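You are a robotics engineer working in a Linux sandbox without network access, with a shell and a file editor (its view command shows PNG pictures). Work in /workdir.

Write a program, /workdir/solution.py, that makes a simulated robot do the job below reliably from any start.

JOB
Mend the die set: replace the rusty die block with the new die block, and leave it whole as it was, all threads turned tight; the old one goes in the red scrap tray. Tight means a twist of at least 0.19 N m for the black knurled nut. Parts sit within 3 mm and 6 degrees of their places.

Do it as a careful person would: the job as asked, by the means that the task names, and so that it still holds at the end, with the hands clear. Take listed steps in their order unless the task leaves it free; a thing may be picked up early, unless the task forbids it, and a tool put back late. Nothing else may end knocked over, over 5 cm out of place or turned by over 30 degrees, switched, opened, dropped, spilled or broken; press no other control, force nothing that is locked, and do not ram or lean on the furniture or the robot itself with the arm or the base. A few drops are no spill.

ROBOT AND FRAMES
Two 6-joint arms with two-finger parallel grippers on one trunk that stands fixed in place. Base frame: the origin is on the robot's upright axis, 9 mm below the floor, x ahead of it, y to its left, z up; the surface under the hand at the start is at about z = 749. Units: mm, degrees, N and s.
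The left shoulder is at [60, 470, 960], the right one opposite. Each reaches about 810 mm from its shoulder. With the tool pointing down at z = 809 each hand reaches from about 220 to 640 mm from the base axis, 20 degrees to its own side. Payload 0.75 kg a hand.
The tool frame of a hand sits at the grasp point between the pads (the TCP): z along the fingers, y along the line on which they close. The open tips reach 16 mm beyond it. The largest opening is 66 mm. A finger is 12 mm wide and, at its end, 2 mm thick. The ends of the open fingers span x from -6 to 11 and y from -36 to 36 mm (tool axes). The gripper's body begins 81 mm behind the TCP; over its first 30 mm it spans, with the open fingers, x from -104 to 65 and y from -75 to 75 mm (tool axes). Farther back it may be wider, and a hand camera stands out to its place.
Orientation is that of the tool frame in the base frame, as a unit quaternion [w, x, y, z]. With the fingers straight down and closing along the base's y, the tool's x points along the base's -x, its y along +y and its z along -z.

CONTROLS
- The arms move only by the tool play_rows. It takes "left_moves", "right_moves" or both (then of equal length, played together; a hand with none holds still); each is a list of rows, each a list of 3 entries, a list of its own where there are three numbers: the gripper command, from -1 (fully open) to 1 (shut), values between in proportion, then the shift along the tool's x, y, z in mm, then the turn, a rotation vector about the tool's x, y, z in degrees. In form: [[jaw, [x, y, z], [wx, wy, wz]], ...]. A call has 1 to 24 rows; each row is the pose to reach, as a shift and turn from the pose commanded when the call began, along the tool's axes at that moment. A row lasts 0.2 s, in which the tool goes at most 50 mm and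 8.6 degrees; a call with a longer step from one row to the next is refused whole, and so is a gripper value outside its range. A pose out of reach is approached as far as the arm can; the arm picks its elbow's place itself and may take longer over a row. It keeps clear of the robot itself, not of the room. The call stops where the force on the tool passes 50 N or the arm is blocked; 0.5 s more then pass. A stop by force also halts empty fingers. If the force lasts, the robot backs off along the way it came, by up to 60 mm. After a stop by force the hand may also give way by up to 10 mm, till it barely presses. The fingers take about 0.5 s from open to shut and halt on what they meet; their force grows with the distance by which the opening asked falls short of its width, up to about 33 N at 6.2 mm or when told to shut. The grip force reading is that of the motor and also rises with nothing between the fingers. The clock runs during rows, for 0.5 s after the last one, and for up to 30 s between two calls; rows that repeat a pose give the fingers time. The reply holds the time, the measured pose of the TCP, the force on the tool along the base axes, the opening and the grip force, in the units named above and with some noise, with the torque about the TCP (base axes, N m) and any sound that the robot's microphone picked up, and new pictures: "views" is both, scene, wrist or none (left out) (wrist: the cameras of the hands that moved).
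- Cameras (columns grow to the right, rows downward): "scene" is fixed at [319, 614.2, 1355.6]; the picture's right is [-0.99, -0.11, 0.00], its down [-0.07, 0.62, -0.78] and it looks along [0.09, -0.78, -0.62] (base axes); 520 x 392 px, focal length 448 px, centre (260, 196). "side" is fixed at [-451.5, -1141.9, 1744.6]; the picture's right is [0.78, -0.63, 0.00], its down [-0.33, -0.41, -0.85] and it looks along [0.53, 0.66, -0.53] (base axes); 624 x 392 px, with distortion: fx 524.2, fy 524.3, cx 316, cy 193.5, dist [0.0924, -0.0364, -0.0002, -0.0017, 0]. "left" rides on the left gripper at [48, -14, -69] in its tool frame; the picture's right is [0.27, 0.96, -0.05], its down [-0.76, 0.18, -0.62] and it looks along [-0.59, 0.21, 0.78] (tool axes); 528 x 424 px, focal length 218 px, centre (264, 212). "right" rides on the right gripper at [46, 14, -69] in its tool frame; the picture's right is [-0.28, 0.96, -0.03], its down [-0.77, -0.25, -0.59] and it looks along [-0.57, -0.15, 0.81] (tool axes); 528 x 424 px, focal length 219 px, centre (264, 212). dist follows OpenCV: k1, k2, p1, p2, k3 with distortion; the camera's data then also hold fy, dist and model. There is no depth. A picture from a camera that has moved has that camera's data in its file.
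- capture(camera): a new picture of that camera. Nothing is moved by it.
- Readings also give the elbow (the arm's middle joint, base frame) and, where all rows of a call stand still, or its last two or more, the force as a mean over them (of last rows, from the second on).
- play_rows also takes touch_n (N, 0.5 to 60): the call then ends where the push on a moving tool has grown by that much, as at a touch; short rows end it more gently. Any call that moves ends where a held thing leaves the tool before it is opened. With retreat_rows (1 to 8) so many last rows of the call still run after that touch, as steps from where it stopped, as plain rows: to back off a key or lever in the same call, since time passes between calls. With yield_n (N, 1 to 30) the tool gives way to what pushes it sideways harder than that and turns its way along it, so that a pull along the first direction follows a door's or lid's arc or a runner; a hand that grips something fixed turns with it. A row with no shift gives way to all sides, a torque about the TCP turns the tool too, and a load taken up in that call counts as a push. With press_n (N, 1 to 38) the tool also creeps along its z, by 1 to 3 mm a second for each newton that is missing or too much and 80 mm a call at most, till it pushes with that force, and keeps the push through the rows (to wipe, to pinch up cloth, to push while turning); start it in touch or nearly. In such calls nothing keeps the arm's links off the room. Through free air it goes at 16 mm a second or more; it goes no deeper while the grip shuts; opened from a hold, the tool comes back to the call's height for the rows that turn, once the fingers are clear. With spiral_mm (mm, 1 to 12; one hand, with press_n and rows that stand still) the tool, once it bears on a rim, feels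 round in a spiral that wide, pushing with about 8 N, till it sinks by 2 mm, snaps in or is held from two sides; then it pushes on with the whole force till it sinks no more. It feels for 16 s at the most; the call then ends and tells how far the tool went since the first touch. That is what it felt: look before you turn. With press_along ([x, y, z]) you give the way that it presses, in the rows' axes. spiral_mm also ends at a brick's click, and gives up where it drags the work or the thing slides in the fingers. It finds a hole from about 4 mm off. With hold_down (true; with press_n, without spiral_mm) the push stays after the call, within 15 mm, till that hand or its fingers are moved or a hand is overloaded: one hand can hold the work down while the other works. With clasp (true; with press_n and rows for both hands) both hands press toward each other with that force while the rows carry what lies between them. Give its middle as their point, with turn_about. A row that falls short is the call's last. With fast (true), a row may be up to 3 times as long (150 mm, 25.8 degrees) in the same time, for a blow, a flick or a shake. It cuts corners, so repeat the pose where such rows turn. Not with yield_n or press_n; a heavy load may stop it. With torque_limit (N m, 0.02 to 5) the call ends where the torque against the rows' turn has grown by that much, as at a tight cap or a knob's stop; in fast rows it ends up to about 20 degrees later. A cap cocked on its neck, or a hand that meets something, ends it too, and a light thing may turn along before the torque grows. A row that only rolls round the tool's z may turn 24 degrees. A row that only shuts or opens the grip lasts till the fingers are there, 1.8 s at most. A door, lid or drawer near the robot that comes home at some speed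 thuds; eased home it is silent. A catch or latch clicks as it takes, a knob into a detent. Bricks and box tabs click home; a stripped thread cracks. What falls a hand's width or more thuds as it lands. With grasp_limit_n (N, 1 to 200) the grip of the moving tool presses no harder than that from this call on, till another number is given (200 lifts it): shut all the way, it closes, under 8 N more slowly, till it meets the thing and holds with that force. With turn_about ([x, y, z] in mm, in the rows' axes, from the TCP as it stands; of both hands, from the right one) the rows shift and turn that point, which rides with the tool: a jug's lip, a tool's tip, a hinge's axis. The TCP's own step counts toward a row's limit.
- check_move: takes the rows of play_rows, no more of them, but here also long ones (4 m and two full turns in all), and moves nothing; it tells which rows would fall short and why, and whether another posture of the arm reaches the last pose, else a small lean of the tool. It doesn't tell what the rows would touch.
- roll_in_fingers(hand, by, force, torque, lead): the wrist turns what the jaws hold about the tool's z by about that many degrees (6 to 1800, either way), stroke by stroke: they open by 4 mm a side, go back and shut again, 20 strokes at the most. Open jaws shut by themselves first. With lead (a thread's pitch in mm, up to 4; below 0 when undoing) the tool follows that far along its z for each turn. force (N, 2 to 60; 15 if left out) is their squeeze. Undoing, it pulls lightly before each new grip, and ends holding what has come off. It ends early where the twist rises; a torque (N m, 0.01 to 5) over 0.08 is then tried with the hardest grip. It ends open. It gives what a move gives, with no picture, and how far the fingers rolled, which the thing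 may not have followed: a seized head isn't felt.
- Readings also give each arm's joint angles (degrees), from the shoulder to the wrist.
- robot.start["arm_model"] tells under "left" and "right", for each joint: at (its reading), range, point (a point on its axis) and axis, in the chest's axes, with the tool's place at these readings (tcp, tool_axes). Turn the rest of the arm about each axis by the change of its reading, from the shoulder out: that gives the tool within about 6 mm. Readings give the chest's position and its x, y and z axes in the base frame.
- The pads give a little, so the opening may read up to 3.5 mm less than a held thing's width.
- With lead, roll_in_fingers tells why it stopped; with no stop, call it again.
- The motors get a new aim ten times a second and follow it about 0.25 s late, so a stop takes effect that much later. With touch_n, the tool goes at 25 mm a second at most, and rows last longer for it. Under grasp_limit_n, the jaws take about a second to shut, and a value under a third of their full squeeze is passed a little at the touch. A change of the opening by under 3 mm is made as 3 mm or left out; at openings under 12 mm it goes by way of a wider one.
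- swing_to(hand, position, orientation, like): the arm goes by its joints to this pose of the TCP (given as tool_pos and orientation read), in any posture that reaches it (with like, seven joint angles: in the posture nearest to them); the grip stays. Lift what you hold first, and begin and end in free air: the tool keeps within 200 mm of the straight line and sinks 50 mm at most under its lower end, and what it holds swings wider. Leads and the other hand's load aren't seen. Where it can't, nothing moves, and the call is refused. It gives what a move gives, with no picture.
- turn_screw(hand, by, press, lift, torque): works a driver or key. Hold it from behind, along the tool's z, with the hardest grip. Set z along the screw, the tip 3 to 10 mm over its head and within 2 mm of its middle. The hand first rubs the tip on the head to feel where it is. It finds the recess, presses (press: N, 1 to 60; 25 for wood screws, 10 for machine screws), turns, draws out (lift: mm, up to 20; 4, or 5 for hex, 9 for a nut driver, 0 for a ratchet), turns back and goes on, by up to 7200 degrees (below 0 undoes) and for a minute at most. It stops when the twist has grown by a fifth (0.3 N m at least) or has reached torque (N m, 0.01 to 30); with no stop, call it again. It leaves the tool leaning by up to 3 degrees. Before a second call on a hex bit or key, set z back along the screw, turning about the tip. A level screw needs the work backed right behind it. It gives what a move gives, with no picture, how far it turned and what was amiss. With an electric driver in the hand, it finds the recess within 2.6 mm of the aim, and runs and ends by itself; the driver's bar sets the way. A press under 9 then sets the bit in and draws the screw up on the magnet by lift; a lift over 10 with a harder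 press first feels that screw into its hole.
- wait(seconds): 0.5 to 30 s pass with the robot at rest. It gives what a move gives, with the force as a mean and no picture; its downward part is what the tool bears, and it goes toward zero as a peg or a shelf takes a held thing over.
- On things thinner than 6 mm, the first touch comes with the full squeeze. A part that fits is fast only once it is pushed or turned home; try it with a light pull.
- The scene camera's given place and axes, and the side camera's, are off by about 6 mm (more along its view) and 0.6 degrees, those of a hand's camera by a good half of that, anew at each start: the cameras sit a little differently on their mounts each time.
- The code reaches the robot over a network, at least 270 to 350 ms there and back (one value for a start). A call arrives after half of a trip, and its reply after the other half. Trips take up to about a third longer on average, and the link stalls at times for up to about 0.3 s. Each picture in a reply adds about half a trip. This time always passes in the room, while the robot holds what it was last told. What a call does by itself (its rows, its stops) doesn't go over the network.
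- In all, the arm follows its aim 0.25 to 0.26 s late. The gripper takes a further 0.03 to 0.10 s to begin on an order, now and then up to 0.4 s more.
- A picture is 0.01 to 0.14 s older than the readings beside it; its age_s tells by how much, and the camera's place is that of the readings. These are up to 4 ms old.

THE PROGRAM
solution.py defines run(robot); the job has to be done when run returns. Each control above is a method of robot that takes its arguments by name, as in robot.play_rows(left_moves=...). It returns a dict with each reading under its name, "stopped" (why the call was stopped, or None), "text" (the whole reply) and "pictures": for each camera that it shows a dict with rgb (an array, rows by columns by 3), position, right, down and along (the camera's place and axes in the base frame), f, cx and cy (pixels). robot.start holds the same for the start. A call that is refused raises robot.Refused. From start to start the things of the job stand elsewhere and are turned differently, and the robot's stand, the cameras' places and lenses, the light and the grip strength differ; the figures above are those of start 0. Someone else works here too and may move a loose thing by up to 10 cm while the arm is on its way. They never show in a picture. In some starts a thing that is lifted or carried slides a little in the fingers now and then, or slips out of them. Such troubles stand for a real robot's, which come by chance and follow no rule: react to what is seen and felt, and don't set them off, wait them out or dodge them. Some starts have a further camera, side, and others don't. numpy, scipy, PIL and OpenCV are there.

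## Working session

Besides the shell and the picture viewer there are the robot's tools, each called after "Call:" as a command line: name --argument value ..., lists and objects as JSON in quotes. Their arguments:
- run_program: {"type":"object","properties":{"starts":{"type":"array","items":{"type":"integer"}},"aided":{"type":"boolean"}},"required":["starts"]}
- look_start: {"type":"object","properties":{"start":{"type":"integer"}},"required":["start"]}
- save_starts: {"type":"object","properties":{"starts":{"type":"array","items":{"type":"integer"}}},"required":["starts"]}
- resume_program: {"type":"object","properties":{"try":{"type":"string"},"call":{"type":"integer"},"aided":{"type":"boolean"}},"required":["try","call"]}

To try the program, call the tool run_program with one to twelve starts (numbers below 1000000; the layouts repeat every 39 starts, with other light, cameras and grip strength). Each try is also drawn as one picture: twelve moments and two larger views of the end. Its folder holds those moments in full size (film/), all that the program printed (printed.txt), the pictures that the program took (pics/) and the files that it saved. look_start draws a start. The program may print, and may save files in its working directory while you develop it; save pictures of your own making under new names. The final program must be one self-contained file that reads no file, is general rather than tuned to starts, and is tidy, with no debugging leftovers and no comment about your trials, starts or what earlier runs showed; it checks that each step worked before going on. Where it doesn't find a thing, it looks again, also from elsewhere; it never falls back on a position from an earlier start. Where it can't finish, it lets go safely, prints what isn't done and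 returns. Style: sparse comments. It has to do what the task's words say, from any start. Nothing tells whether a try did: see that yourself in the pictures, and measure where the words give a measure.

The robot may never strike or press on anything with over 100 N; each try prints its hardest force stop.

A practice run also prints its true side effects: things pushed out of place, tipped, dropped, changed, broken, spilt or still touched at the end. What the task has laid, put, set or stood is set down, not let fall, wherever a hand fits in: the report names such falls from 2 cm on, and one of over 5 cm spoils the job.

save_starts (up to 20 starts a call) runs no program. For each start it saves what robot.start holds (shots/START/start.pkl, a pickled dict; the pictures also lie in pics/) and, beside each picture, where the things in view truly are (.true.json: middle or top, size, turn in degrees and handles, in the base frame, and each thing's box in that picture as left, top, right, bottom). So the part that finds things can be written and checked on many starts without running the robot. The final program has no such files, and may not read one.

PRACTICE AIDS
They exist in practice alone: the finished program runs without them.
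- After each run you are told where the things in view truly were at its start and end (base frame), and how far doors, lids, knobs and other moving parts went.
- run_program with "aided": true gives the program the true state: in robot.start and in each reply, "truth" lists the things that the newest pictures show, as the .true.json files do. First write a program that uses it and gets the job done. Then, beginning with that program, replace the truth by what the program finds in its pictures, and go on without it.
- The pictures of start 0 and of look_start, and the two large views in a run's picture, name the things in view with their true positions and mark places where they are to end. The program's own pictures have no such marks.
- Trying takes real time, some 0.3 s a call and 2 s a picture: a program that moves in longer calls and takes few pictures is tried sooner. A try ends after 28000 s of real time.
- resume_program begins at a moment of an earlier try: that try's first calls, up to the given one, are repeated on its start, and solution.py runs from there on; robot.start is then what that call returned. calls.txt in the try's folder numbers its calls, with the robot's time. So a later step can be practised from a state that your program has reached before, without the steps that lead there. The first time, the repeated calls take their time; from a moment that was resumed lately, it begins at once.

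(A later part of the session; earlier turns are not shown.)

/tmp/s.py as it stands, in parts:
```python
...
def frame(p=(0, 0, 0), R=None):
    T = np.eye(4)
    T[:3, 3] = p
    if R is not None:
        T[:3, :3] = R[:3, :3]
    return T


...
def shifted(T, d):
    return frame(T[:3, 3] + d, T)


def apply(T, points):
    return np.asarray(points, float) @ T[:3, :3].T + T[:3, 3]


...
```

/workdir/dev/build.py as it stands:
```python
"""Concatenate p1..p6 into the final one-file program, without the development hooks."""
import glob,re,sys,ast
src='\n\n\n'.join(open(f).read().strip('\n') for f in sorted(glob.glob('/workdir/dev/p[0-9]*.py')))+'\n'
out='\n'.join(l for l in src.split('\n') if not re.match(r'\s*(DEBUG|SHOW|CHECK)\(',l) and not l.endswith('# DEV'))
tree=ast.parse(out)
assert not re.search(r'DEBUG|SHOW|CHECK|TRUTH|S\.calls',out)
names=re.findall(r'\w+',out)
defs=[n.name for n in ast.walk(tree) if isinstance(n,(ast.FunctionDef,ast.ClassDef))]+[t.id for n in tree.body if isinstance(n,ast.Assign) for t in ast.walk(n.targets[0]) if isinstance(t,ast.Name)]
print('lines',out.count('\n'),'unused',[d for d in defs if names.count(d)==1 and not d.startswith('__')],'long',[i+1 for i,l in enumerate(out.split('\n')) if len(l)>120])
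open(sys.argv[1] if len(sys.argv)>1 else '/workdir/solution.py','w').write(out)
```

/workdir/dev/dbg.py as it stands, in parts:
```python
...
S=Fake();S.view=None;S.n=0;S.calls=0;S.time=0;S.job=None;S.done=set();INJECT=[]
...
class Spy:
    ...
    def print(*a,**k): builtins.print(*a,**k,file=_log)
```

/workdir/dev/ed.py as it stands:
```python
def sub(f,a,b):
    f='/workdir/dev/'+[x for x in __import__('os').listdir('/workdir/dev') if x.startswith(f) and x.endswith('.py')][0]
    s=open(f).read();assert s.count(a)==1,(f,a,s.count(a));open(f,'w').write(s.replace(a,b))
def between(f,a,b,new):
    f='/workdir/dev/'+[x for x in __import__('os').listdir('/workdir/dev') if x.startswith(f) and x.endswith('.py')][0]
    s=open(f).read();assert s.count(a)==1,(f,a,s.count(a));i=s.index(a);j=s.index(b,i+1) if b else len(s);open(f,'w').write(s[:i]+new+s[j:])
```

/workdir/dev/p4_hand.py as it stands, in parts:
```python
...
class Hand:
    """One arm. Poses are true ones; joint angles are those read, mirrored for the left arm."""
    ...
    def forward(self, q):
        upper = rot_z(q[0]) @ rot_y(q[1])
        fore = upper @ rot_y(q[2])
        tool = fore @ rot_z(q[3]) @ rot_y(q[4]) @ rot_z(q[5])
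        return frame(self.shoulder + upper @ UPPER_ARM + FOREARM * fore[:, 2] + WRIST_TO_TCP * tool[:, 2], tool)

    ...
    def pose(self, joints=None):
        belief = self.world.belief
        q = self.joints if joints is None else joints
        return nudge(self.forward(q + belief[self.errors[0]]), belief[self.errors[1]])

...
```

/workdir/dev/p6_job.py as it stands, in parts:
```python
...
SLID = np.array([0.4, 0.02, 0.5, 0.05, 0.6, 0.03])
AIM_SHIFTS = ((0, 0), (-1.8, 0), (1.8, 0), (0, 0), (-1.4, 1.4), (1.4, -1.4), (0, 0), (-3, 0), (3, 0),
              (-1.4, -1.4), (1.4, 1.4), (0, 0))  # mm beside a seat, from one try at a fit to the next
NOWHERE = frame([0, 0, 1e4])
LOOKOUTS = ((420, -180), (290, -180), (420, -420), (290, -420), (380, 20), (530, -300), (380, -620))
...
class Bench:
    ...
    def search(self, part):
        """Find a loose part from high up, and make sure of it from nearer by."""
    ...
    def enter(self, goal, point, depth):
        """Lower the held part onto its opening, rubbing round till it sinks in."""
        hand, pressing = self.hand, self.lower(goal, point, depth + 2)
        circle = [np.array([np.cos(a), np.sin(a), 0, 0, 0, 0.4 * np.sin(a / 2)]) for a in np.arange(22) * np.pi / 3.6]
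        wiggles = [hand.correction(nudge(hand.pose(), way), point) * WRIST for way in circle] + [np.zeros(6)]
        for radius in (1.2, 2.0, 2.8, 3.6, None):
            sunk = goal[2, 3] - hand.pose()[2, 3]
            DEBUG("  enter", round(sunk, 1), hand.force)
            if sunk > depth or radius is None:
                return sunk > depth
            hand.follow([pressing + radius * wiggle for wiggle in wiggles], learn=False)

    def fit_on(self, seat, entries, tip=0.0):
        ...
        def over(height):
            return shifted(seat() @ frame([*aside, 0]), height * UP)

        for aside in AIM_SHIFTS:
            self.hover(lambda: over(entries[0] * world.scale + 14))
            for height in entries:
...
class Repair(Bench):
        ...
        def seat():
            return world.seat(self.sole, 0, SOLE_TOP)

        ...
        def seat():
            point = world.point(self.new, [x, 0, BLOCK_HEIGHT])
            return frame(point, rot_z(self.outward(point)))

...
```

View /tmp/m.png

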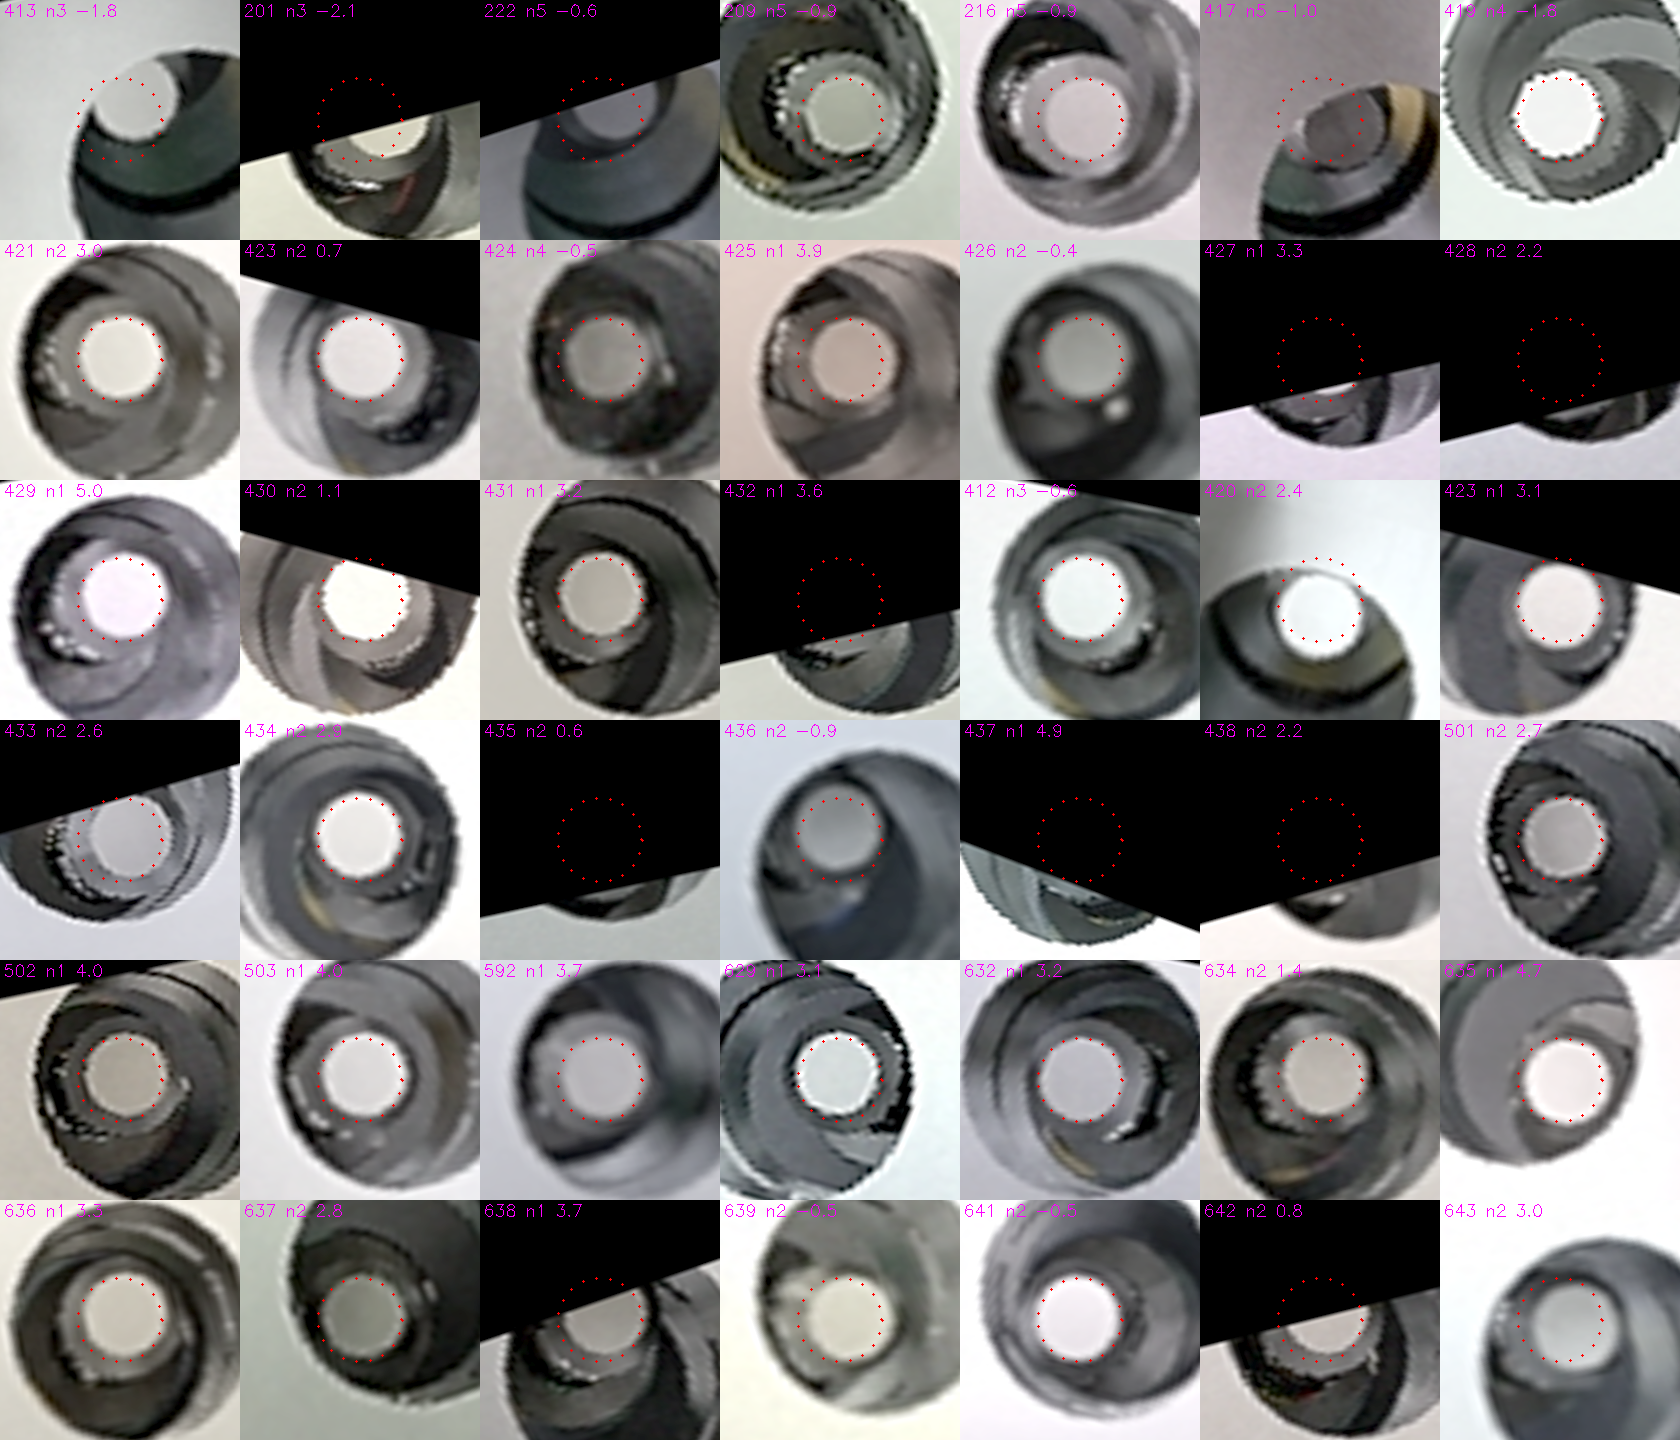

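```bash
cd /workdir/dev && cat > /tmp/e.py <<'E'
from ed import *
between('p6',"AIM_SHIFTS = ","NOWHERE = frame(",'''AIM_SHIFTS = ((0, 0), (0, 1.1), (1.4, 1), (-1.4, 1), (0, -1.1), (0, 0), (2.4, 0), (-2.4, 0), (0, 2.2),
              (1.4, -1), (-1.4, -1), (0, 0))  # mm beside a seat, from one attempt at a fit to the next
''')
sub('p6',"(1.2, 2.0, 2.8, 3.6, None)","(1.2, 2.0, 2.8, 3.6, 4.4, None)")
E
PYTHONPATH=. python /tmp/e.py; cat ../solution.py; sed -n 8,16p p6_job.py
```

```text
import sys; sys.path.insert(0,'/workdir/dev')
def run(robot):
    import dbg; dbg.dev_run(robot,('041_start413','take_apart'),'fit_new_block')
ON_TABLE = [3, 3, 0.2, 0.2, 0.2, 2]
PUSHED = np.array([1.5, 1.5, 0, 0, 0, 0.7])
SLID = np.array([0.4, 0.02, 0.5, 0.05, 0.6, 0.03])
AIM_SHIFTS = ((0, 0), (0, 1.1), (1.4, 1), (-1.4, 1), (0, -1.1), (0, 0), (2.4, 0), (-2.4, 0), (0, 2.2),
              (1.4, -1), (-1.4, -1), (0, 0))  # mm beside a seat, from one attempt at a fit to the next
NOWHERE = frame([0, 0, 1e4])
LOOKOUTS = ((420, -180), (290, -180), (420, -420), (290, -420), (380, 20), (530, -300), (380, -620))
```

Call:
resume_program --try "041_start413" --call 241

```text
start 413: the program ran to its end; ended at 531 s after 51 calls; force stops 0; side effects: none; picture: runs/057_start413/film.png
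truly, at the start (base frame, mm): die set sole middle [380.0, 5.0, 768.0], turned -85.0 degrees; new die block middle [510.0, -183.0, 760.0], turned -112.0 degrees; punch pin middle [390.0, -97.0, 766.0], turned -85.0 degrees; blue retainer middle [380.0, 5.0, 786.0], turned -85.0 degrees; black knurled nut middle [375.0, 56.0, 797.0], turned -85.0 degrees; black knurled nut middle [385.0, -46.0, 799.0], turned -126.0 degrees; rusty die block middle [380.0, 5.0, 758.0], turned -85.0 degrees; red scrap tray top [552.0, 372.0, 746.0], turned -96.0 degrees; spares board middle [468.0, -301.0, 752.0], turned -61.0 degrees
truly, at the end (base frame, mm): die set sole middle [308.0, -60.0, 768.0], turned -88.0 degrees; new die block middle [308.0, -60.0, 758.0], turned -89.0 degrees; punch pin middle [396.0, -65.0, 757.0], turned -82.0 degrees; punch pin middle [411.0, -166.0, 757.0], turned -157.0 degrees; blue retainer middle [343.0, -434.0, 746.0], turned -66.0 degrees; black knurled nut middle [435.0, -507.0, 749.0], turned -106.0 degrees; black knurled nut middle [326.0, -537.0, 749.0], turned -28.0 degrees; rusty die block middle [396.0, -65.0, 749.0], turned -82.0 degrees; red scrap tray top [552.0, 372.0, 746.0], turned -96.0 degrees; spares board middle [467.0, -301.0, 752.0], turned -61.0 degrees; red scrap tray middle [552.0, 372.0, 758.0], turned -96.0 degrees; die set leaflet middle [747.0, 4.0, 874.0], turned -90.0 degrees
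```

```bash
cd /workdir && grep -v "^   f" runs/057*/log.txt | cut -c1-150; sed -i "s/041_start413/055_start729/" solution.py
```

```text
slot [0.6  1.09] [ 505.68 -172.9  -110.33]
take new die block [-1.28  0.28 -0.99 -0.19  0.29  0.24] 20.7
  line [-1.14 -1.58 -5.88 -0.64  0.15  0.01] [-0.16  0.02  0.13]
  enter 6.1 [-3.5 -3.2  0.3]
  line [-1.16 -0.84 -6.46 -0.69 -0.3  -0.24] [ 0.51 -0.2  -0.28]
  enter -1.7 [-6.8 -7.6  7.1]
  enter -2.0 [-3.1 -1.9 11.2]
  enter 6.2 [2.3 3.2 1. ]
  seat [ 2.82  1.3   1.79  0.53 -0.21 -0.29] [ 0.3 -4.7  8.9]
  seat [ 2.84  1.64  1.77  0.61 -0.2  -0.63] [-1.3 -4.2  9.4]
SITS new die block None 126 126 True [-0.04  0.14  0.12 -0.05  0.02 -0.3 ]
== fit_new_block done: call 292 t 530 k 0.954
```

Call:
resume_program --try "055_start729" --call 171

```text
start 729: the program ran to its end; ended at 513 s after 93 calls; force stops 0; side effects: none; picture: runs/058_start729/film.png
truly, at the start (base frame, mm): die set sole middle [398.0, -84.0, 773.0], turned -108.0 degrees; new die block middle [575.0, -329.0, 763.0], turned 177.0 degrees; punch pin middle [432.0, 22.0, 771.0], turned -108.0 degrees; punch pin middle [398.0, -84.0, 771.0], turned -108.0 degrees; blue retainer middle [398.0, -84.0, 792.0], turned -108.0 degrees; black knurled nut middle [415.0, -31.0, 805.0], turned 150.0 degrees; black knurled nut middle [381.0, -137.0, 806.0], turned 50.0 degrees; rusty die block middle [398.0, -84.0, 762.0], turned -108.0 degrees; red scrap tray top [490.0, 143.0, 749.0], turned -105.0 degrees; red scrap tray middle [490.0, 143.0, 762.0], turned -105.0 degrees
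truly, at the end (base frame, mm): die set sole middle [426.0, -109.0, 773.0], turned -97.0 degrees; new die block middle [426.0, -109.0, 762.0], turned -97.0 degrees; punch pin middle [337.0, 62.0, 761.0], turned -85.0 degrees; punch pin middle [346.0, -49.0, 761.0], turned -85.0 degrees; punch pin middle [354.0, -160.0, 761.0], turned -85.0 degrees; blue retainer middle [509.0, -119.0, 749.0], turned -99.0 degrees; black knurled nut middle [329.0, -275.0, 752.0], turned 51.0 degrees; black knurled nut middle [549.0, -253.0, 752.0], turned 9.0 degrees; rusty die block middle [345.0, -49.0, 752.0], turned -86.0 degrees; red scrap tray top [490.0, 143.0, 749.0], turned -105.0 degrees; red scrap tray middle [490.0, 143.0, 762.0], turned -105.0 degrees; die set leaflet middle [765.0, -93.0, 877.0], turned -93.0 degrees; spares board middle [474.0, -436.0, 755.0], turned -83.0 degrees
```

```bash
cd /workdir && grep -v "^   f" runs/058*/log.txt | cut -c1-150
```

```text
slot [0. 0.] [ 579.31 -334.25  176.54]
take new die block [-0.01 -0.   -1.09  0.01  0.49  0.17] 22.8
  line [-0.82 -0.66 -4.28  0.02  0.34 -0.03] [ 0.04 -0.04 -0.01]
  enter 4.8 [-6.3 -4.6 -1.7]
  line [-1.91 -0.49 -5.97 -0.49  0.28  0.08] [ 0.28  0.07 -0.26]
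  enter -1.7 [-1.7 -2.7  4.7]
  enter -1.4 [-2.9 -4.1  7.2]
  enter -1.7 [3.2 1.  5.6]
  enter -1.2 [-1.4 -2.   5. ]
  enter -0.8 [-2.6 -0.9  3.8]
  enter -0.6 [-3.1 -2.   5.9]
  line [-0.13 -0.38 -2.81 -0.5   0.01  0.43] [-0.03 -0.13 -0.55]
  enter 3.5 [-1.8 -0.5 -0.6]
  line [-0.88  0.21 -5.78 -0.98  0.37  0.09] [ 0.6  -0.21 -0.7 ]
  enter -2.1 [-3.4 -2.8  5.5]
  enter -1.7 [ 0.4 -2.1  8. ]
  enter -1.7 [-0.5 -0.6  6.1]
  enter -1.5 [-1.9 -0.2  4.8]
  enter -1.1 [-3.6 -0.8  5.4]
  enter -0.7 [ 1.8 -0.5  3.6]
  line [-0.91 -0.8  -4.45 -0.31  1.41 -0.03] [-0.07  0.07  0.14]
  enter 3.0 [ 1.1 -1.1 -1.1]
  enter 4.4 [-3.6 -2.  -2.4]
  line [-1.76 -0.72 -6.54 -0.96 -0.39 -0.03] [ 0.13 -0.06 -0.1 ]
  enter -2.1 [-5.  -2.4  5.2]
  enter -2.0 [-8.5 -6.5  5.4]
  enter -1.9 [ 0.9 -0.1  5.6]
  enter -1.7 [-4.  -1.8  5.1]
  enter 5.0 [ 4.   3.7 -1.3]
  seat [ 0.96 -2.79  2.41  0.02  0.16 -0.01] [-4.2 -7.3 10.9]
  seat [ 1.43 -2.41  2.36  0.25  0.22  0.01] [-15.8 -17.1  15.8]
SITS new die block None 117 117 True [-0.07  0.5   0.19 -0.17  0.02  0.01]
== fit_new_block done: call 264 t 512 k 1.032
```

```bash
cd /workdir/dev && cat > /tmp/e.py <<'E'
from ed import *
between('p6',"AIM_SHIFTS = ","NOWHERE = frame(",'''# How far beside a seat each attempt at a fit aims: toward the hand's camera, and across.
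AIM_SHIFTS = ((0, 0), (2, 1), (0, 1), (-1.4, 0), (3, 1), (0, -1), (0, 0), (2, 2), (1.4, -1), (-2.4, 1), (2.4, 0),
              (-1.4, -1))
''')
sub('p6','''            return shifted(seat() @ frame([*aside, 0]), height * UP)

        for aside in AIM_SHIFTS:
''','''            camera_side = np.sign(seat()[:3, 0] @ hand.pose()[:3, 0])
            return shifted(seat() @ frame([camera_side * nearer, across, 0]), height * UP)

        for nearer, across in AIM_SHIFTS:
''')
E
PYTHONPATH=. python /tmp/e.py
```

```text
(no output)
```

Call:
resume_program --try "055_start729" --call 171

```text
start 729: the program ran to its end; ended at 584 s after 118 calls; force stops 0; side effects: none; picture: runs/059_start729/film.png
truly, at the start (base frame, mm): die set sole middle [398.0, -84.0, 773.0], turned -108.0 degrees; new die block middle [575.0, -329.0, 763.0], turned 177.0 degrees; punch pin middle [432.0, 22.0, 771.0], turned -108.0 degrees; punch pin middle [398.0, -84.0, 771.0], turned -108.0 degrees; blue retainer middle [398.0, -84.0, 792.0], turned -108.0 degrees; black knurled nut middle [415.0, -31.0, 805.0], turned 150.0 degrees; black knurled nut middle [381.0, -137.0, 806.0], turned 50.0 degrees; rusty die block middle [398.0, -84.0, 762.0], turned -108.0 degrees; red scrap tray top [490.0, 143.0, 749.0], turned -105.0 degrees; red scrap tray middle [490.0, 143.0, 762.0], turned -105.0 degrees
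truly, at the end (base frame, mm): die set sole middle [426.0, -107.0, 773.0], turned -98.0 degrees; new die block middle [426.0, -107.0, 762.0], turned -98.0 degrees; punch pin middle [337.0, 62.0, 761.0], turned -85.0 degrees; punch pin middle [346.0, -49.0, 761.0], turned -85.0 degrees; punch pin middle [354.0, -160.0, 761.0], turned -85.0 degrees; blue retainer middle [509.0, -119.0, 749.0], turned -99.0 degrees; black knurled nut middle [329.0, -275.0, 752.0], turned 51.0 degrees; black knurled nut middle [549.0, -253.0, 752.0], turned 9.0 degrees; rusty die block middle [345.0, -49.0, 752.0], turned -86.0 degrees; red scrap tray top [490.0, 143.0, 749.0], turned -105.0 degrees; red scrap tray middle [490.0, 143.0, 762.0], turned -105.0 degrees; die set leaflet middle [765.0, -93.0, 877.0], turned -93.0 degrees; spares board middle [474.0, -436.0, 755.0], turned -83.0 degrees
```

Call:
resume_program --try "055_start729" --call 171

```text
start 729: the program ran to its end; ended at 465 s after 72 calls; force stops 0; side effects: none; picture: runs/060_start729/film.png
truly, at the start (base frame, mm): die set sole middle [398.0, -84.0, 773.0], turned -108.0 degrees; new die block middle [575.0, -329.0, 763.0], turned 177.0 degrees; punch pin middle [432.0, 22.0, 771.0], turned -108.0 degrees; punch pin middle [398.0, -84.0, 771.0], turned -108.0 degrees; blue retainer middle [398.0, -84.0, 792.0], turned -108.0 degrees; black knurled nut middle [415.0, -31.0, 805.0], turned 150.0 degrees; black knurled nut middle [381.0, -137.0, 806.0], turned 50.0 degrees; rusty die block middle [398.0, -84.0, 762.0], turned -108.0 degrees; red scrap tray top [490.0, 143.0, 749.0], turned -105.0 degrees; red scrap tray middle [490.0, 143.0, 762.0], turned -105.0 degrees
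truly, at the end (base frame, mm): die set sole middle [425.0, -111.0, 773.0], turned -97.0 degrees; new die block middle [425.0, -110.0, 762.0], turned -97.0 degrees; punch pin middle [337.0, 62.0, 761.0], turned -85.0 degrees; punch pin middle [346.0, -49.0, 761.0], turned -85.0 degrees; punch pin middle [354.0, -160.0, 761.0], turned -85.0 degrees; blue retainer middle [509.0, -119.0, 749.0], turned -99.0 degrees; black knurled nut middle [329.0, -275.0, 752.0], turned 51.0 degrees; black knurled nut middle [549.0, -253.0, 752.0], turned 9.0 degrees; rusty die block middle [345.0, -49.0, 752.0], turned -86.0 degrees; red scrap tray top [490.0, 143.0, 749.0], turned -105.0 degrees; red scrap tray middle [490.0, 143.0, 762.0], turned -105.0 degrees; die set leaflet middle [765.0, -93.0, 877.0], turned -93.0 degrees; spares board middle [474.0, -436.0, 755.0], turned -83.0 degrees
```

```bash
cd /workdir && grep -hv "^   f" runs/059*/log.txt runs/060*/log.txt | cut -c1-150
```

```text
slot [0. 0.] [ 579.56 -334.36  176.51]
take new die block [-0.41 -0.19 -0.79 -0.27  0.26 -0.03] 22.8
  line [-0.8  -0.29 -5.1  -0.22 -0.11 -0.05] [ 0.26 -0.17 -0.22]
  enter 5.4 [-8.  -5.3 -2.5]
  line [-1.34 -0.64 -4.4  -0.49  0.2   0.2 ] [ 0.03  0.06 -0.22]
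  enter -1.6 [-6.6 -5.   6. ]
  enter -1.6 [0.2 0.  3.8]
  enter -1.6 [-1.1 -4.8  7.1]
  enter -1.3 [ 0.3 -1.1  7.5]
  enter -1.2 [3.7 1.1 3.5]
  enter -0.8 [-0.1 -1.2  4.9]
  line [-2.11 -0.28 -7.1  -0.89  1.12  0.42] [ 0.39  0.18 -0.68]
  enter 4.8 [-3.1 -2.1 -0.4]
  line [-1.2  -1.03 -5.29 -0.31  0.38 -0.04] [-0.07 -0.02  0.09]
  enter -1.9 [-7.9 -6.4  6.5]
  enter -1.8 [1.2 1.3 5.4]
  enter -1.7 [-1.3 -2.4  5.5]
  enter -1.5 [3.1 0.3 4.8]
  enter -1.4 [-4.2 -3.7  6.1]
  enter -0.9 [-0.5  0.   5.6]
  line [-1.28 -0.54 -4.84 -0.    0.55  0.05] [ 0.19  0.05 -0.17]
  enter 6.2 [-6.8 -4.6 -1.9]
  line [-1.12 -0.01 -5.54 -0.41  0.25 -0.02] [ 0.56 -0.14 -0.5 ]
  enter -2.2 [-11.   -9.2   7.7]
  enter -2.1 [-7.1 -6.   7.3]
  enter -2.0 [-3.1 -4.5  8.9]
  enter -1.8 [-1.7 -4.1  7.4]
  enter -1.2 [-3.8 -5.2  8.6]
  enter -0.9 [ 0.3 -0.1  5.1]
  line [-1.23 -0.84 -3.44  0.35  0.33  0.01] [-0.07  0.14  0.11]
  enter -2.3 [-6.9 -5.9  6.4]
  enter -2.2 [-0.9  0.2  2.7]
  enter -2.2 [2.  1.7 5.7]
  enter -1.9 [0.  2.1 4.3]
  enter 7.8 [-2.7 -3.2 -2.4]
  line [-3.02  0.92 -7.56 -2.68 -0.37  0.23] [ 0.96  0.17 -0.95]
  enter -2.2 [-10.   -5.5   7.1]
  enter -2.1 [-0.2 -3.5  9.3]
  enter -2.0 [-1.  -2.8  7. ]
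  enter -1.7 [2.2 0.9 5.9]
  enter -1.3 [1.9 0.6 4.4]
  enter 9.2 [ 3.3  1.7 -3.2]
  seat [ 1.38 -0.45  3.93  0.46  0.4  -0.47] [-15.6 -18.3  13.5]
  seat [ 1.48 -0.45  3.93  0.46  0.4  -0.47] [-19.5 -22.2  18.2]
  seat [ 1.53 -0.32  3.88  0.21  0.31 -0.42] [-23.8 -24.6  21.7]
SITS new die block None 122 122 True [-0.1   0.53  0.22 -0.16  0.01 -0.01]
== fit_new_block done: call 289 t 583 k 1.032
slot [0. 0.] [ 579.67 -334.14  176.55]
take new die block [ 0.08  0.07 -0.91 -0.15  0.03  0.05] 22.8
  line [-0.44 -0.8  -3.46 -0.37  0.53 -0.12] [-0.19 -0.04  0.25]
  enter 3.5 [-1.3 -0.7  0.3]
  line [-1.56 -0.74 -6.06 -0.3   0.38  0.12] [ 0.18  0.   -0.28]
  enter -1.6 [-7.7 -6.1  5. ]
  enter -1.5 [-3.3 -2.5  6.4]
  enter -1.4 [1.4 1.4 4.4]
  enter -1.3 [-1.4 -2.3  5.3]
  enter -1.0 [-2.1 -1.3  3.9]
  enter -0.9 [-1.8 -1.1  3.8]
  line [-0.5  -1.   -4.18 -0.31 -0.17  0.04] [-0.22 -0.13  0.04]
  enter 3.8 [-4.8 -2.7 -1.6]
  line [-1.97 -1.27 -6.7  -0.49  0.53 -0.06] [-0.1   0.1   0.21]
  enter -2.2 [-11.6  -8.1   5.7]
  enter -2.1 [-3.1 -2.6  5.2]
  enter -1.9 [-2.8 -0.6  5. ]
  enter -1.6 [0.2 0.3 4.7]
  enter -1.3 [-1.9 -1.3  6.6]
  enter 5.5 [-3.1 -1.6 -2.3]
  seat [ 0.52 -3.07  1.39  0.2  -0.03 -0.03] [-2.5 -7.   8.7]
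SITS new die block None 122 122 True [-0.05  0.51  0.19 -0.16  0.02 -0.  ]
== fit_new_block done: call 243 t 465 k 1.032
```

```bash
cd /workdir && cat > /tmp/k.py <<'E'
import sys,glob,re;sys.path.insert(0,'/workdir/dev')
import dbg,numpy as np
h=dbg.Hand.__new__(dbg.Hand);h.shoulder=np.zeros(3)
def vec(s): return np.array(s.split(),float)
R=[]
for d in sorted(glob.glob('runs/03[1-9]*')+glob.glob('runs/04*')+glob.glob('runs/05*')):
    try: L=[l for l in open(d+'/trace.txt') if 'lower<enter' in l]
    except: continue
    if not L: continue
    l=L[0];g=float(re.search(r' g ([\d.]+)',l)[1])
    if g<19: continue
    q=vec(re.search(r' q \[(.*?)\]',l)[1]);s=vec(re.search(r' sag \[(.*?)\]',l)[1])-dbg.OWN_SAG
    z=lambda q:dbg.apply(h.forward(q),np.array([4,0,12.]))[2]
    dz=np.array([(z(q+.01*e)-z(q))/.01 for e in np.eye(6)]);R.append((d[5:],dz,s))
D=np.array([r[1] for r in R]);S=np.array([r[2] for r in R]);print(len(R))
for j in (1,2,3,4):
    k=(D[:,j]@S[:,j])/(D[:,j]@D[:,j]);print(j,'deg per (mm/deg)',round(k,3),'corr',np.corrcoef(D[:,j],S[:,j])[0,1].round(2),'fit',np.polyfit(D[:,j],S[:,j],1))
for r in sorted(R,key=lambda r:-abs(r[1][3:5]).max())[:16]: print(*r)
E
python /tmp/k.py; sed -n '/def lower/,/^# ---/p' dev/p6_job.py
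```

```text
101
1 deg per (mm/deg) -0.088 corr -0.09 fit [-0.08  0.03]
2 deg per (mm/deg) -0.035 corr -0.01 fit [-0.01  0.13]
3 deg per (mm/deg) -0.635 corr -0.6 fit [-0.36 -0.59]
4 deg per (mm/deg) 0.044 corr 0.06 fit [0.04 0.  ]
043_start420 [ 0.   -7.75 -3.28 -1.23  1.39 -0.  ] [ 0.08  0.66 -0.1  -0.34 -0.06  0.28]
041_start420 [ 0.   -7.79 -3.36 -1.25  1.31 -0.  ] [-0.02  0.59  0.14 -0.44 -0.16  0.14]
053_start651 [ 0.   -8.5  -4.93  1.21  0.    0.01] [ 0.    0.49  0.41 -0.94 -0.34  0.17]
035_start222 [ 0.   -8.43 -4.92  1.12 -0.09  0.  ] [-0.01  0.68  0.37 -0.55 -0.59 -0.16]
055_start729 [ 0.   -8.79 -5.15  1.1  -0.24  0.01] [ 0.04  0.7   0.19 -1.54 -0.29  0.67]
059_start729 [ 0.   -8.77 -5.14  1.07 -0.28  0.  ] [ 0.03  0.74 -0.11 -1.1   0.23  0.69]
041_start417 [ 0.   -8.39 -4.98  1.06 -0.15  0.  ] [-0.04  0.64  0.25 -0.73 -0.38 -0.06]
056_start729 [ 0.   -8.82 -5.19  1.06 -0.32  0.  ] [ 0.02  0.59  0.17 -1.38 -0.24  0.54]
058_start729 [ 0.   -8.79 -5.16  1.06 -0.31  0.  ] [-0.01  0.63  0.05 -1.22 -0.2   0.47]
050_start651 [ 0.   -8.3  -5.06  0.88 -0.37  0.  ] [-0.04  0.47  0.33 -0.73 -0.1   0.12]
051_start651 [ 0.   -8.33 -5.1   0.86 -0.4   0.  ] [ 0.11  0.48  0.31 -0.93 -0.08  0.12]
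057_start413 [ 0.   -8.19 -4.85  0.79 -0.38 -0.  ] [ 0.06  0.2   0.47 -0.81 -0.35  0.29]
041_start413 [ 0.   -8.27 -5.01  0.79 -0.48 -0.  ] [-0.1   0.47  0.11 -1.24 -0.2   0.63]
035_start218 [ 0.   -8.23 -4.9   0.79 -0.41 -0.  ] [ 0.11  0.52 -0.02 -1.09 -0.09 -0.  ]
038_start237 [ 0.   -8.71 -4.72  0.55 -0.08  0.  ] [ 0.01  0.59  0.14 -0.76  0.1   0.32]
035_start216 [ 0.   -8.87 -4.9  -0.3  -0.46  0.  ] [ 0.01  0.66  0.13 -0.39 -0.06  0.2 ]
    def lower(self, goal, point, beyond):
        """Go down with the shoulder alone, so that no other joint has to break loose; gives the joints' aim."""
        hand, start = self.hand, self.hand.joints.copy()
        drop = hand.correction(shifted(goal, -beyond * UP), point) * SHOULDER
        hand.follow([start + t * drop for t in np.linspace(0.2, 1, 5)], learn=False)
        return start + drop

    def enter(self, goal, point, depth):
        """Lower the held part onto its opening, rubbing round till it sinks in."""
        hand, pressing = self.hand, self.lower(goal, point, depth + 2)
        circle = [np.array([np.cos(a), np.sin(a), 0, 0, 0, 0.4 * np.sin(a / 2)]) for a in np.arange(22) * np.pi / 3.6]
        wiggles = [hand.correction(nudge(hand.pose(), way), point) * WRIST for way in circle] + [np.zeros(6)]
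        for radius in (1.2, 2.0, 2.8, 3.6, 4.4, None):
            sunk = goal[2, 3] - hand.pose()[2, 3]
            DEBUG("  enter", round(sunk, 1), hand.force)
            if sunk > depth or radius is None:
                return sunk > depth
            hand.follow([pressing + radius * wiggle for wiggle in wiggles], learn=False)

    def fit_on(self, seat, entries, tip=0.0):
        """Put the held part on its seat; entries are the heights over it at which it must slip into a fit."""
        hand, world, part = self.hand, self.world, self.hand.load

        def point():
            return apply(inv(hand.pose()), world.point(part, tip * UP))

        def over(height):
            camera_side = np.sign(seat()[:3, 0] @ hand.pose()[:3, 0])
            return shifted(seat() @ frame([camera_side * nearer, across, 0]), height * UP)

        for nearer, across in AIM_SHIFTS:
            self.hover(lambda: over(entries[0] * world.scale + 14))
            for height in entries:
                goal = self.line_up(lambda: over(height * world.scale), point)
                if not self.enter(goal, point(), 3.0):
                    break
            else:
                for allowance in (1.5, 2.5, 4.0):
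                    hand.move(self.placing(over(-2)), 25)
                    DEBUG("  seat", difference(hand.pose(), self.placing(seat())), hand.force)
                    if world.pose(part)[2, 3] < seat()[2, 3] + allowance:
                        return
        raise Failure(f"the {part.name} would not go onto its seat")


# ---------------------------------------------------------------- the job
```

```bash
cd /workdir && python dev/build.py && python -m py_compile solution.py && wc solution.py && grep -n -i "debug\|truth\|dbg" solution.py | head; awk 'length>120' solution.py | wc -l; diff <(cat dev/built_054.txt) solution.py
```

```text
lines 1897 unused ['run'] long []
 1897 10427 89913 solution.py
0
1066a1067,1069
> # How far beside a seat each attempt at a fit aims: toward the hand's camera, and across.
> AIM_SHIFTS = ((0, 0), (2, 1), (0, 1), (-1.4, 0), (3, 1), (0, -1), (0, 0), (2, 2), (1.4, -1), (-2.4, 1), (2.4, 0),
>               (-1.4, -1))
1426c1429
<         for radius in (1.2, 2.0, 2.8, 3.6, None):
---
>         for radius in (1.2, 2.0, 2.8, 3.6, 4.4, None):
1439,1440c1442,1447
<         for _ in range(10):
<             self.hover(lambda: shifted(seat(), (entries[0] * world.scale + 14) * UP))
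---
>         def over(height):
>             camera_side = np.sign(seat()[:3, 0] @ hand.pose()[:3, 0])
>             return shifted(seat() @ frame([camera_side * nearer, across, 0]), height * UP)
> 
>         for nearer, across in AIM_SHIFTS:
>             self.hover(lambda: over(entries[0] * world.scale + 14))
1442c1449
<                 goal = self.line_up(lambda: shifted(seat(), height * world.scale * UP), point)
---
>                 goal = self.line_up(lambda: over(height * world.scale), point)
1447c1454
<                     hand.move(self.placing(shifted(seat(), -2 * UP)), 25)
---
>                     hand.move(self.placing(over(-2)), 25)
```

Call:
run_program --starts '[800,801,802,803,804,805,806,807,808,809,810,811]'

```text
start 800: the simulator could not run this start; take another

start 801: the simulator could not run this start; take another

start 802: the simulator could not run this start; take another

start 803: the simulator could not run this start; take another

start 804: the simulator could not run this start; take another

start 805: the simulator could not run this start; take another

start 806: the simulator could not run this start; take another

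start 807: the simulator could not run this start; take another

start 808: the simulator could not run this start; take another

start 809: the simulator could not run this start; take another

start 810: the simulator could not run this start; take another

start 811: the simulator could not run this start; take another
```

Call:
run_program --starts '[732,733]'

```text
start 732: the program ran to its end; ended at 1130 s after 683 calls; force stops 0; side effects: none; picture: runs/062_start732/film.png
truly, at the start (base frame, mm): die set sole middle [442.0, 10.0, 758.0], turned -32.0 degrees; new die block middle [564.0, -308.0, 751.0], turned 65.0 degrees; punch pin middle [356.0, 64.0, 756.0], turned -32.0 degrees; punch pin middle [442.0, 10.0, 756.0], turned -32.0 degrees; punch pin middle [528.0, -44.0, 756.0], turned -32.0 degrees; blue retainer middle [442.0, 10.0, 775.0], turned -32.0 degrees; black knurled nut middle [399.0, 37.0, 786.0], turned -32.0 degrees; black knurled nut middle [485.0, -17.0, 787.0], turned 179.0 degrees; rusty die block middle [442.0, 10.0, 748.0], turned -32.0 degrees; red scrap tray top [436.0, 199.0, 735.0], turned -83.0 degrees; red scrap tray middle [436.0, 199.0, 748.0], turned -83.0 degrees; die set leaflet middle [757.0, -31.0, 864.0], turned -86.0 degrees; spares board middle [537.0, -397.0, 741.0], turned -44.0 degrees
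truly, at the end (base frame, mm): die set sole middle [435.0, 7.0, 758.0], turned -35.0 degrees; new die block middle [435.0, 7.0, 748.0], turned -35.0 degrees; punch pin middle [352.0, 66.0, 756.0], turned -155.0 degrees; punch pin middle [435.0, 7.0, 756.0], turned 160.0 degrees; punch pin middle [518.0, -51.0, 756.0], turned 145.0 degrees; blue retainer middle [435.0, 8.0, 775.0], turned -34.0 degrees; black knurled nut middle [393.0, 36.0, 786.0], turned 157.0 degrees; black knurled nut middle [477.0, -22.0, 786.0], turned 82.0 degrees; rusty die block middle [437.0, 197.0, 742.0], turned -174.0 degrees; red scrap tray top [436.0, 199.0, 735.0], turned -83.0 degrees; spares board middle [537.0, -397.0, 741.0], turned -44.0 degrees; red scrap tray middle [436.0, 199.0, 748.0], turned -83.0 degrees
The die set is mended, and the rusty die block is in the scrap tray.

start 733: the program ran to its end; ended at 1384 s after 873 calls; force stops 1, the hardest at 50 N; side effects: none; picture: runs/062_start733/film.png
truly, at the start (base frame, mm): die set sole middle [474.0, -38.0, 767.0], turned -122.0 degrees; new die block middle [480.0, -307.0, 758.0], turned -168.0 degrees; punch pin middle [531.0, 51.0, 765.0], turned -122.0 degrees; punch pin middle [474.0, -38.0, 765.0], turned -122.0 degrees; punch pin middle [417.0, -128.0, 765.0], turned -122.0 degrees; blue retainer middle [474.0, -38.0, 785.0], turned -122.0 degrees; black knurled nut middle [503.0, 7.0, 798.0], turned 86.0 degrees; black knurled nut middle [446.0, -83.0, 797.0], turned -122.0 degrees; rusty die block middle [474.0, -38.0, 757.0], turned -122.0 degrees; red scrap tray top [404.0, 273.0, 744.0], turned -86.0 degrees; red scrap tray middle [404.0, 273.0, 757.0], turned -86.0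 degrees
truly, at the end (base frame, mm): die set sole middle [466.0, -31.0, 767.0], turned -119.0 degrees; new die block middle [466.0, -31.0, 757.0], turned -119.0 degrees; punch pin middle [517.0, 62.0, 765.0], turned -103.0 degrees; punch pin middle [466.0, -31.0, 765.0], turned -175.0 degrees; punch pin middle [415.0, -124.0, 765.0], turned -153.0 degrees; blue retainer middle [466.0, -32.0, 785.0], turned -119.0 degrees; black knurled nut middle [492.0, 15.0, 797.0], turned -95.0 degrees; black knurled nut middle [440.0, -78.0, 797.0], turned 47.0 degrees; rusty die block middle [408.0, 271.0, 751.0], turned -177.0 degrees; red scrap tray top [404.0, 273.0, 744.0], turned -86.0 degrees; red scrap tray middle [404.0, 273.0, 757.0], turned -86.0 degrees; spares board middle [510.0, -333.0, 750.0], turned -104.0 degrees
The die set is mended, and the rusty die block is in the scrap tray.
```

```bash
cd /workdir && ls | head -30; ls -d */ ; df -h . /tmp | cat; free -g
```

```text
__pycache__
dev
pics
runs
shots
solution.py
start0
__pycache__/
dev/
pics/
runs/
shots/
start0/
Filesystem      Size  Used Avail Use% Mounted on
/dev/vda        252G   19G   64G  23% /
/dev/vda        252G   19G   64G  23% /
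               total        used        free      shared  buff/cache   available
Mem:               3           0           3           0           0           3
Swap:              0           0           0
```

View /workdir/runs/062_start733/film.png

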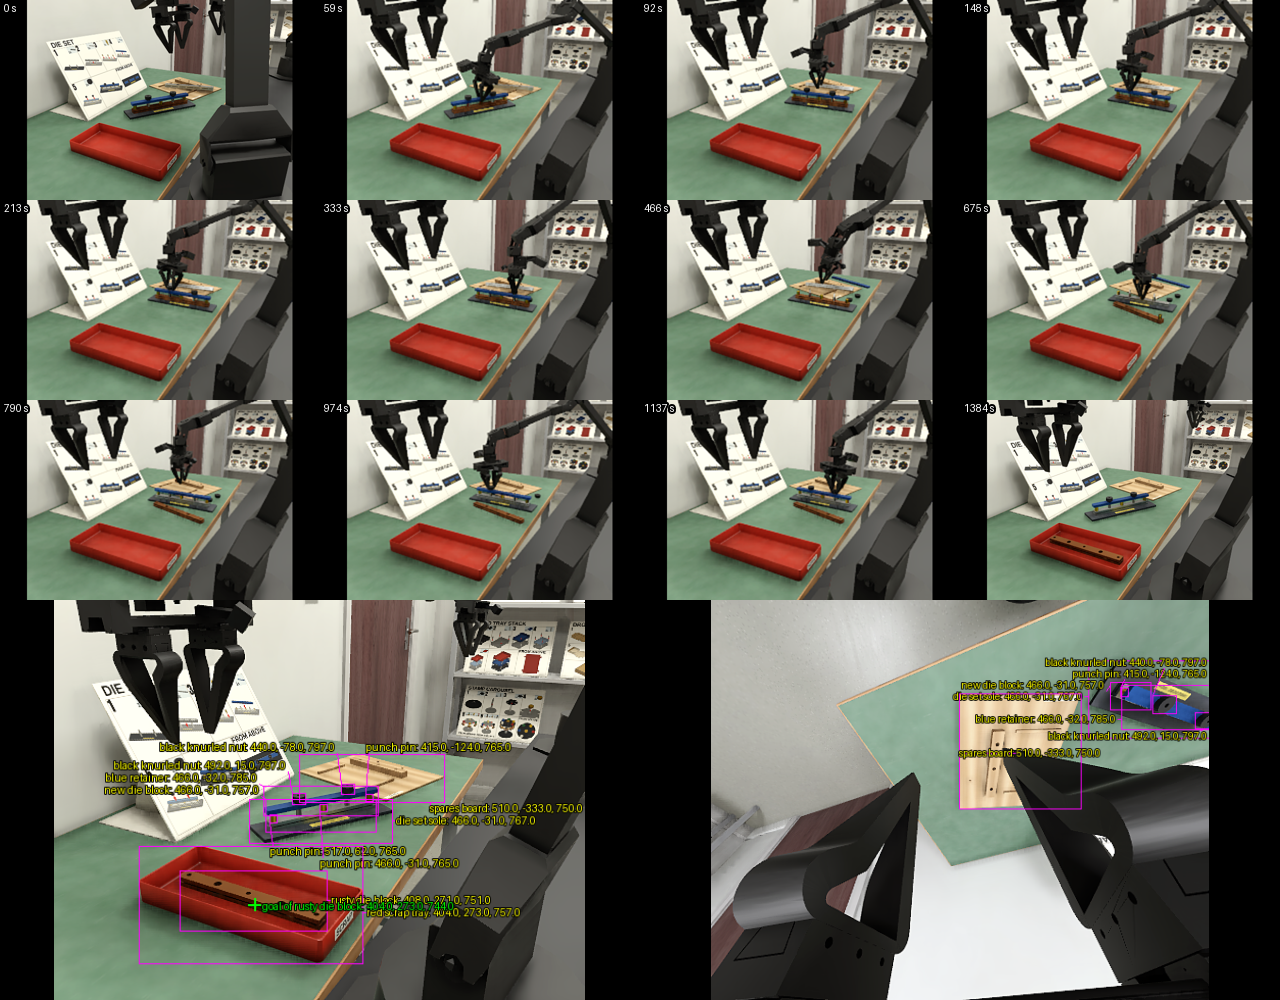

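```bash
cd /workdir && head -c 1500 runs/062_start733/calls.txt; echo; grep -n -i "stop\|force" runs/062_start733/calls.txt | cut -c1-220 | head -60
```

```text
1 2.3 s play_rows
2 4.4 s play_rows
3 4.6 s capture
4 14.4 s play_rows
5 14.7 s capture
6 22.9 s play_rows
7 23.2 s capture
8 27.9 s play_rows
9 28.2 s capture
10 32.4 s play_rows
11 32.7 s capture
12 34.7 s play_rows
13 35.0 s capture
14 40.8 s play_rows
15 41.1 s capture
16 47.0 s play_rows
17 48.5 s play_rows
18 48.8 s capture
19 51.1 s play_rows
20 52.3 s play_rows
21 53.5 s play_rows
22 54.7 s play_rows
23 56.0 s play_rows
24 57.1 s play_rows
25 58.8 s play_rows
26 62.6 s play_rows
27 64.0 s play_rows
28 65.1 s play_rows
29 66.1 s play_rows
30 67.7 s play_rows
31 69.6 s play_rows
32 69.8 s capture
33 71.9 s play_rows
34 73.2 s play_rows
35 73.5 s capture
36 75.8 s play_rows
37 77.0 s play_rows
38 78.2 s play_rows
39 79.8 s play_rows
40 81.7 s play_rows
41 83.1 s play_rows
42 84.1 s play_rows
43 85.1 s play_rows
44 86.7 s play_rows
45 88.5 s play_rows
46 88.9 s capture
47 90.9 s play_rows
48 92.1 s play_rows
49 92.4 s capture
50 94.7 s play_rows
51 95.9 s play_rows
52 97.5 s play_rows
53 99.2 s play_rows
54 100.6 s play_rows
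55 101.6 s play_rows
56 102.7 s play_rows
57 104.3 s play_rows
58 106.0 s play_rows
59 106.4 s capture
60 107.8 s play_rows
61 108.1 s capture
62 110.3 s play_rows
63 111.5 s play_rows
64 112.7 s play_rows
65 114.0 s play_rows
66 115.2 s play_rows
67 116.4 s play_rows
68 117.6 s play_rows
69 118.8 s play_rows
70 120.0 s play_rows
71 121.8 s play_rows
72 123.0 s play_rows
73 124.4 s play_rows
74 125.4 s play_rows
75 126.4 s play_rows
76 128.0 s play_ro
```

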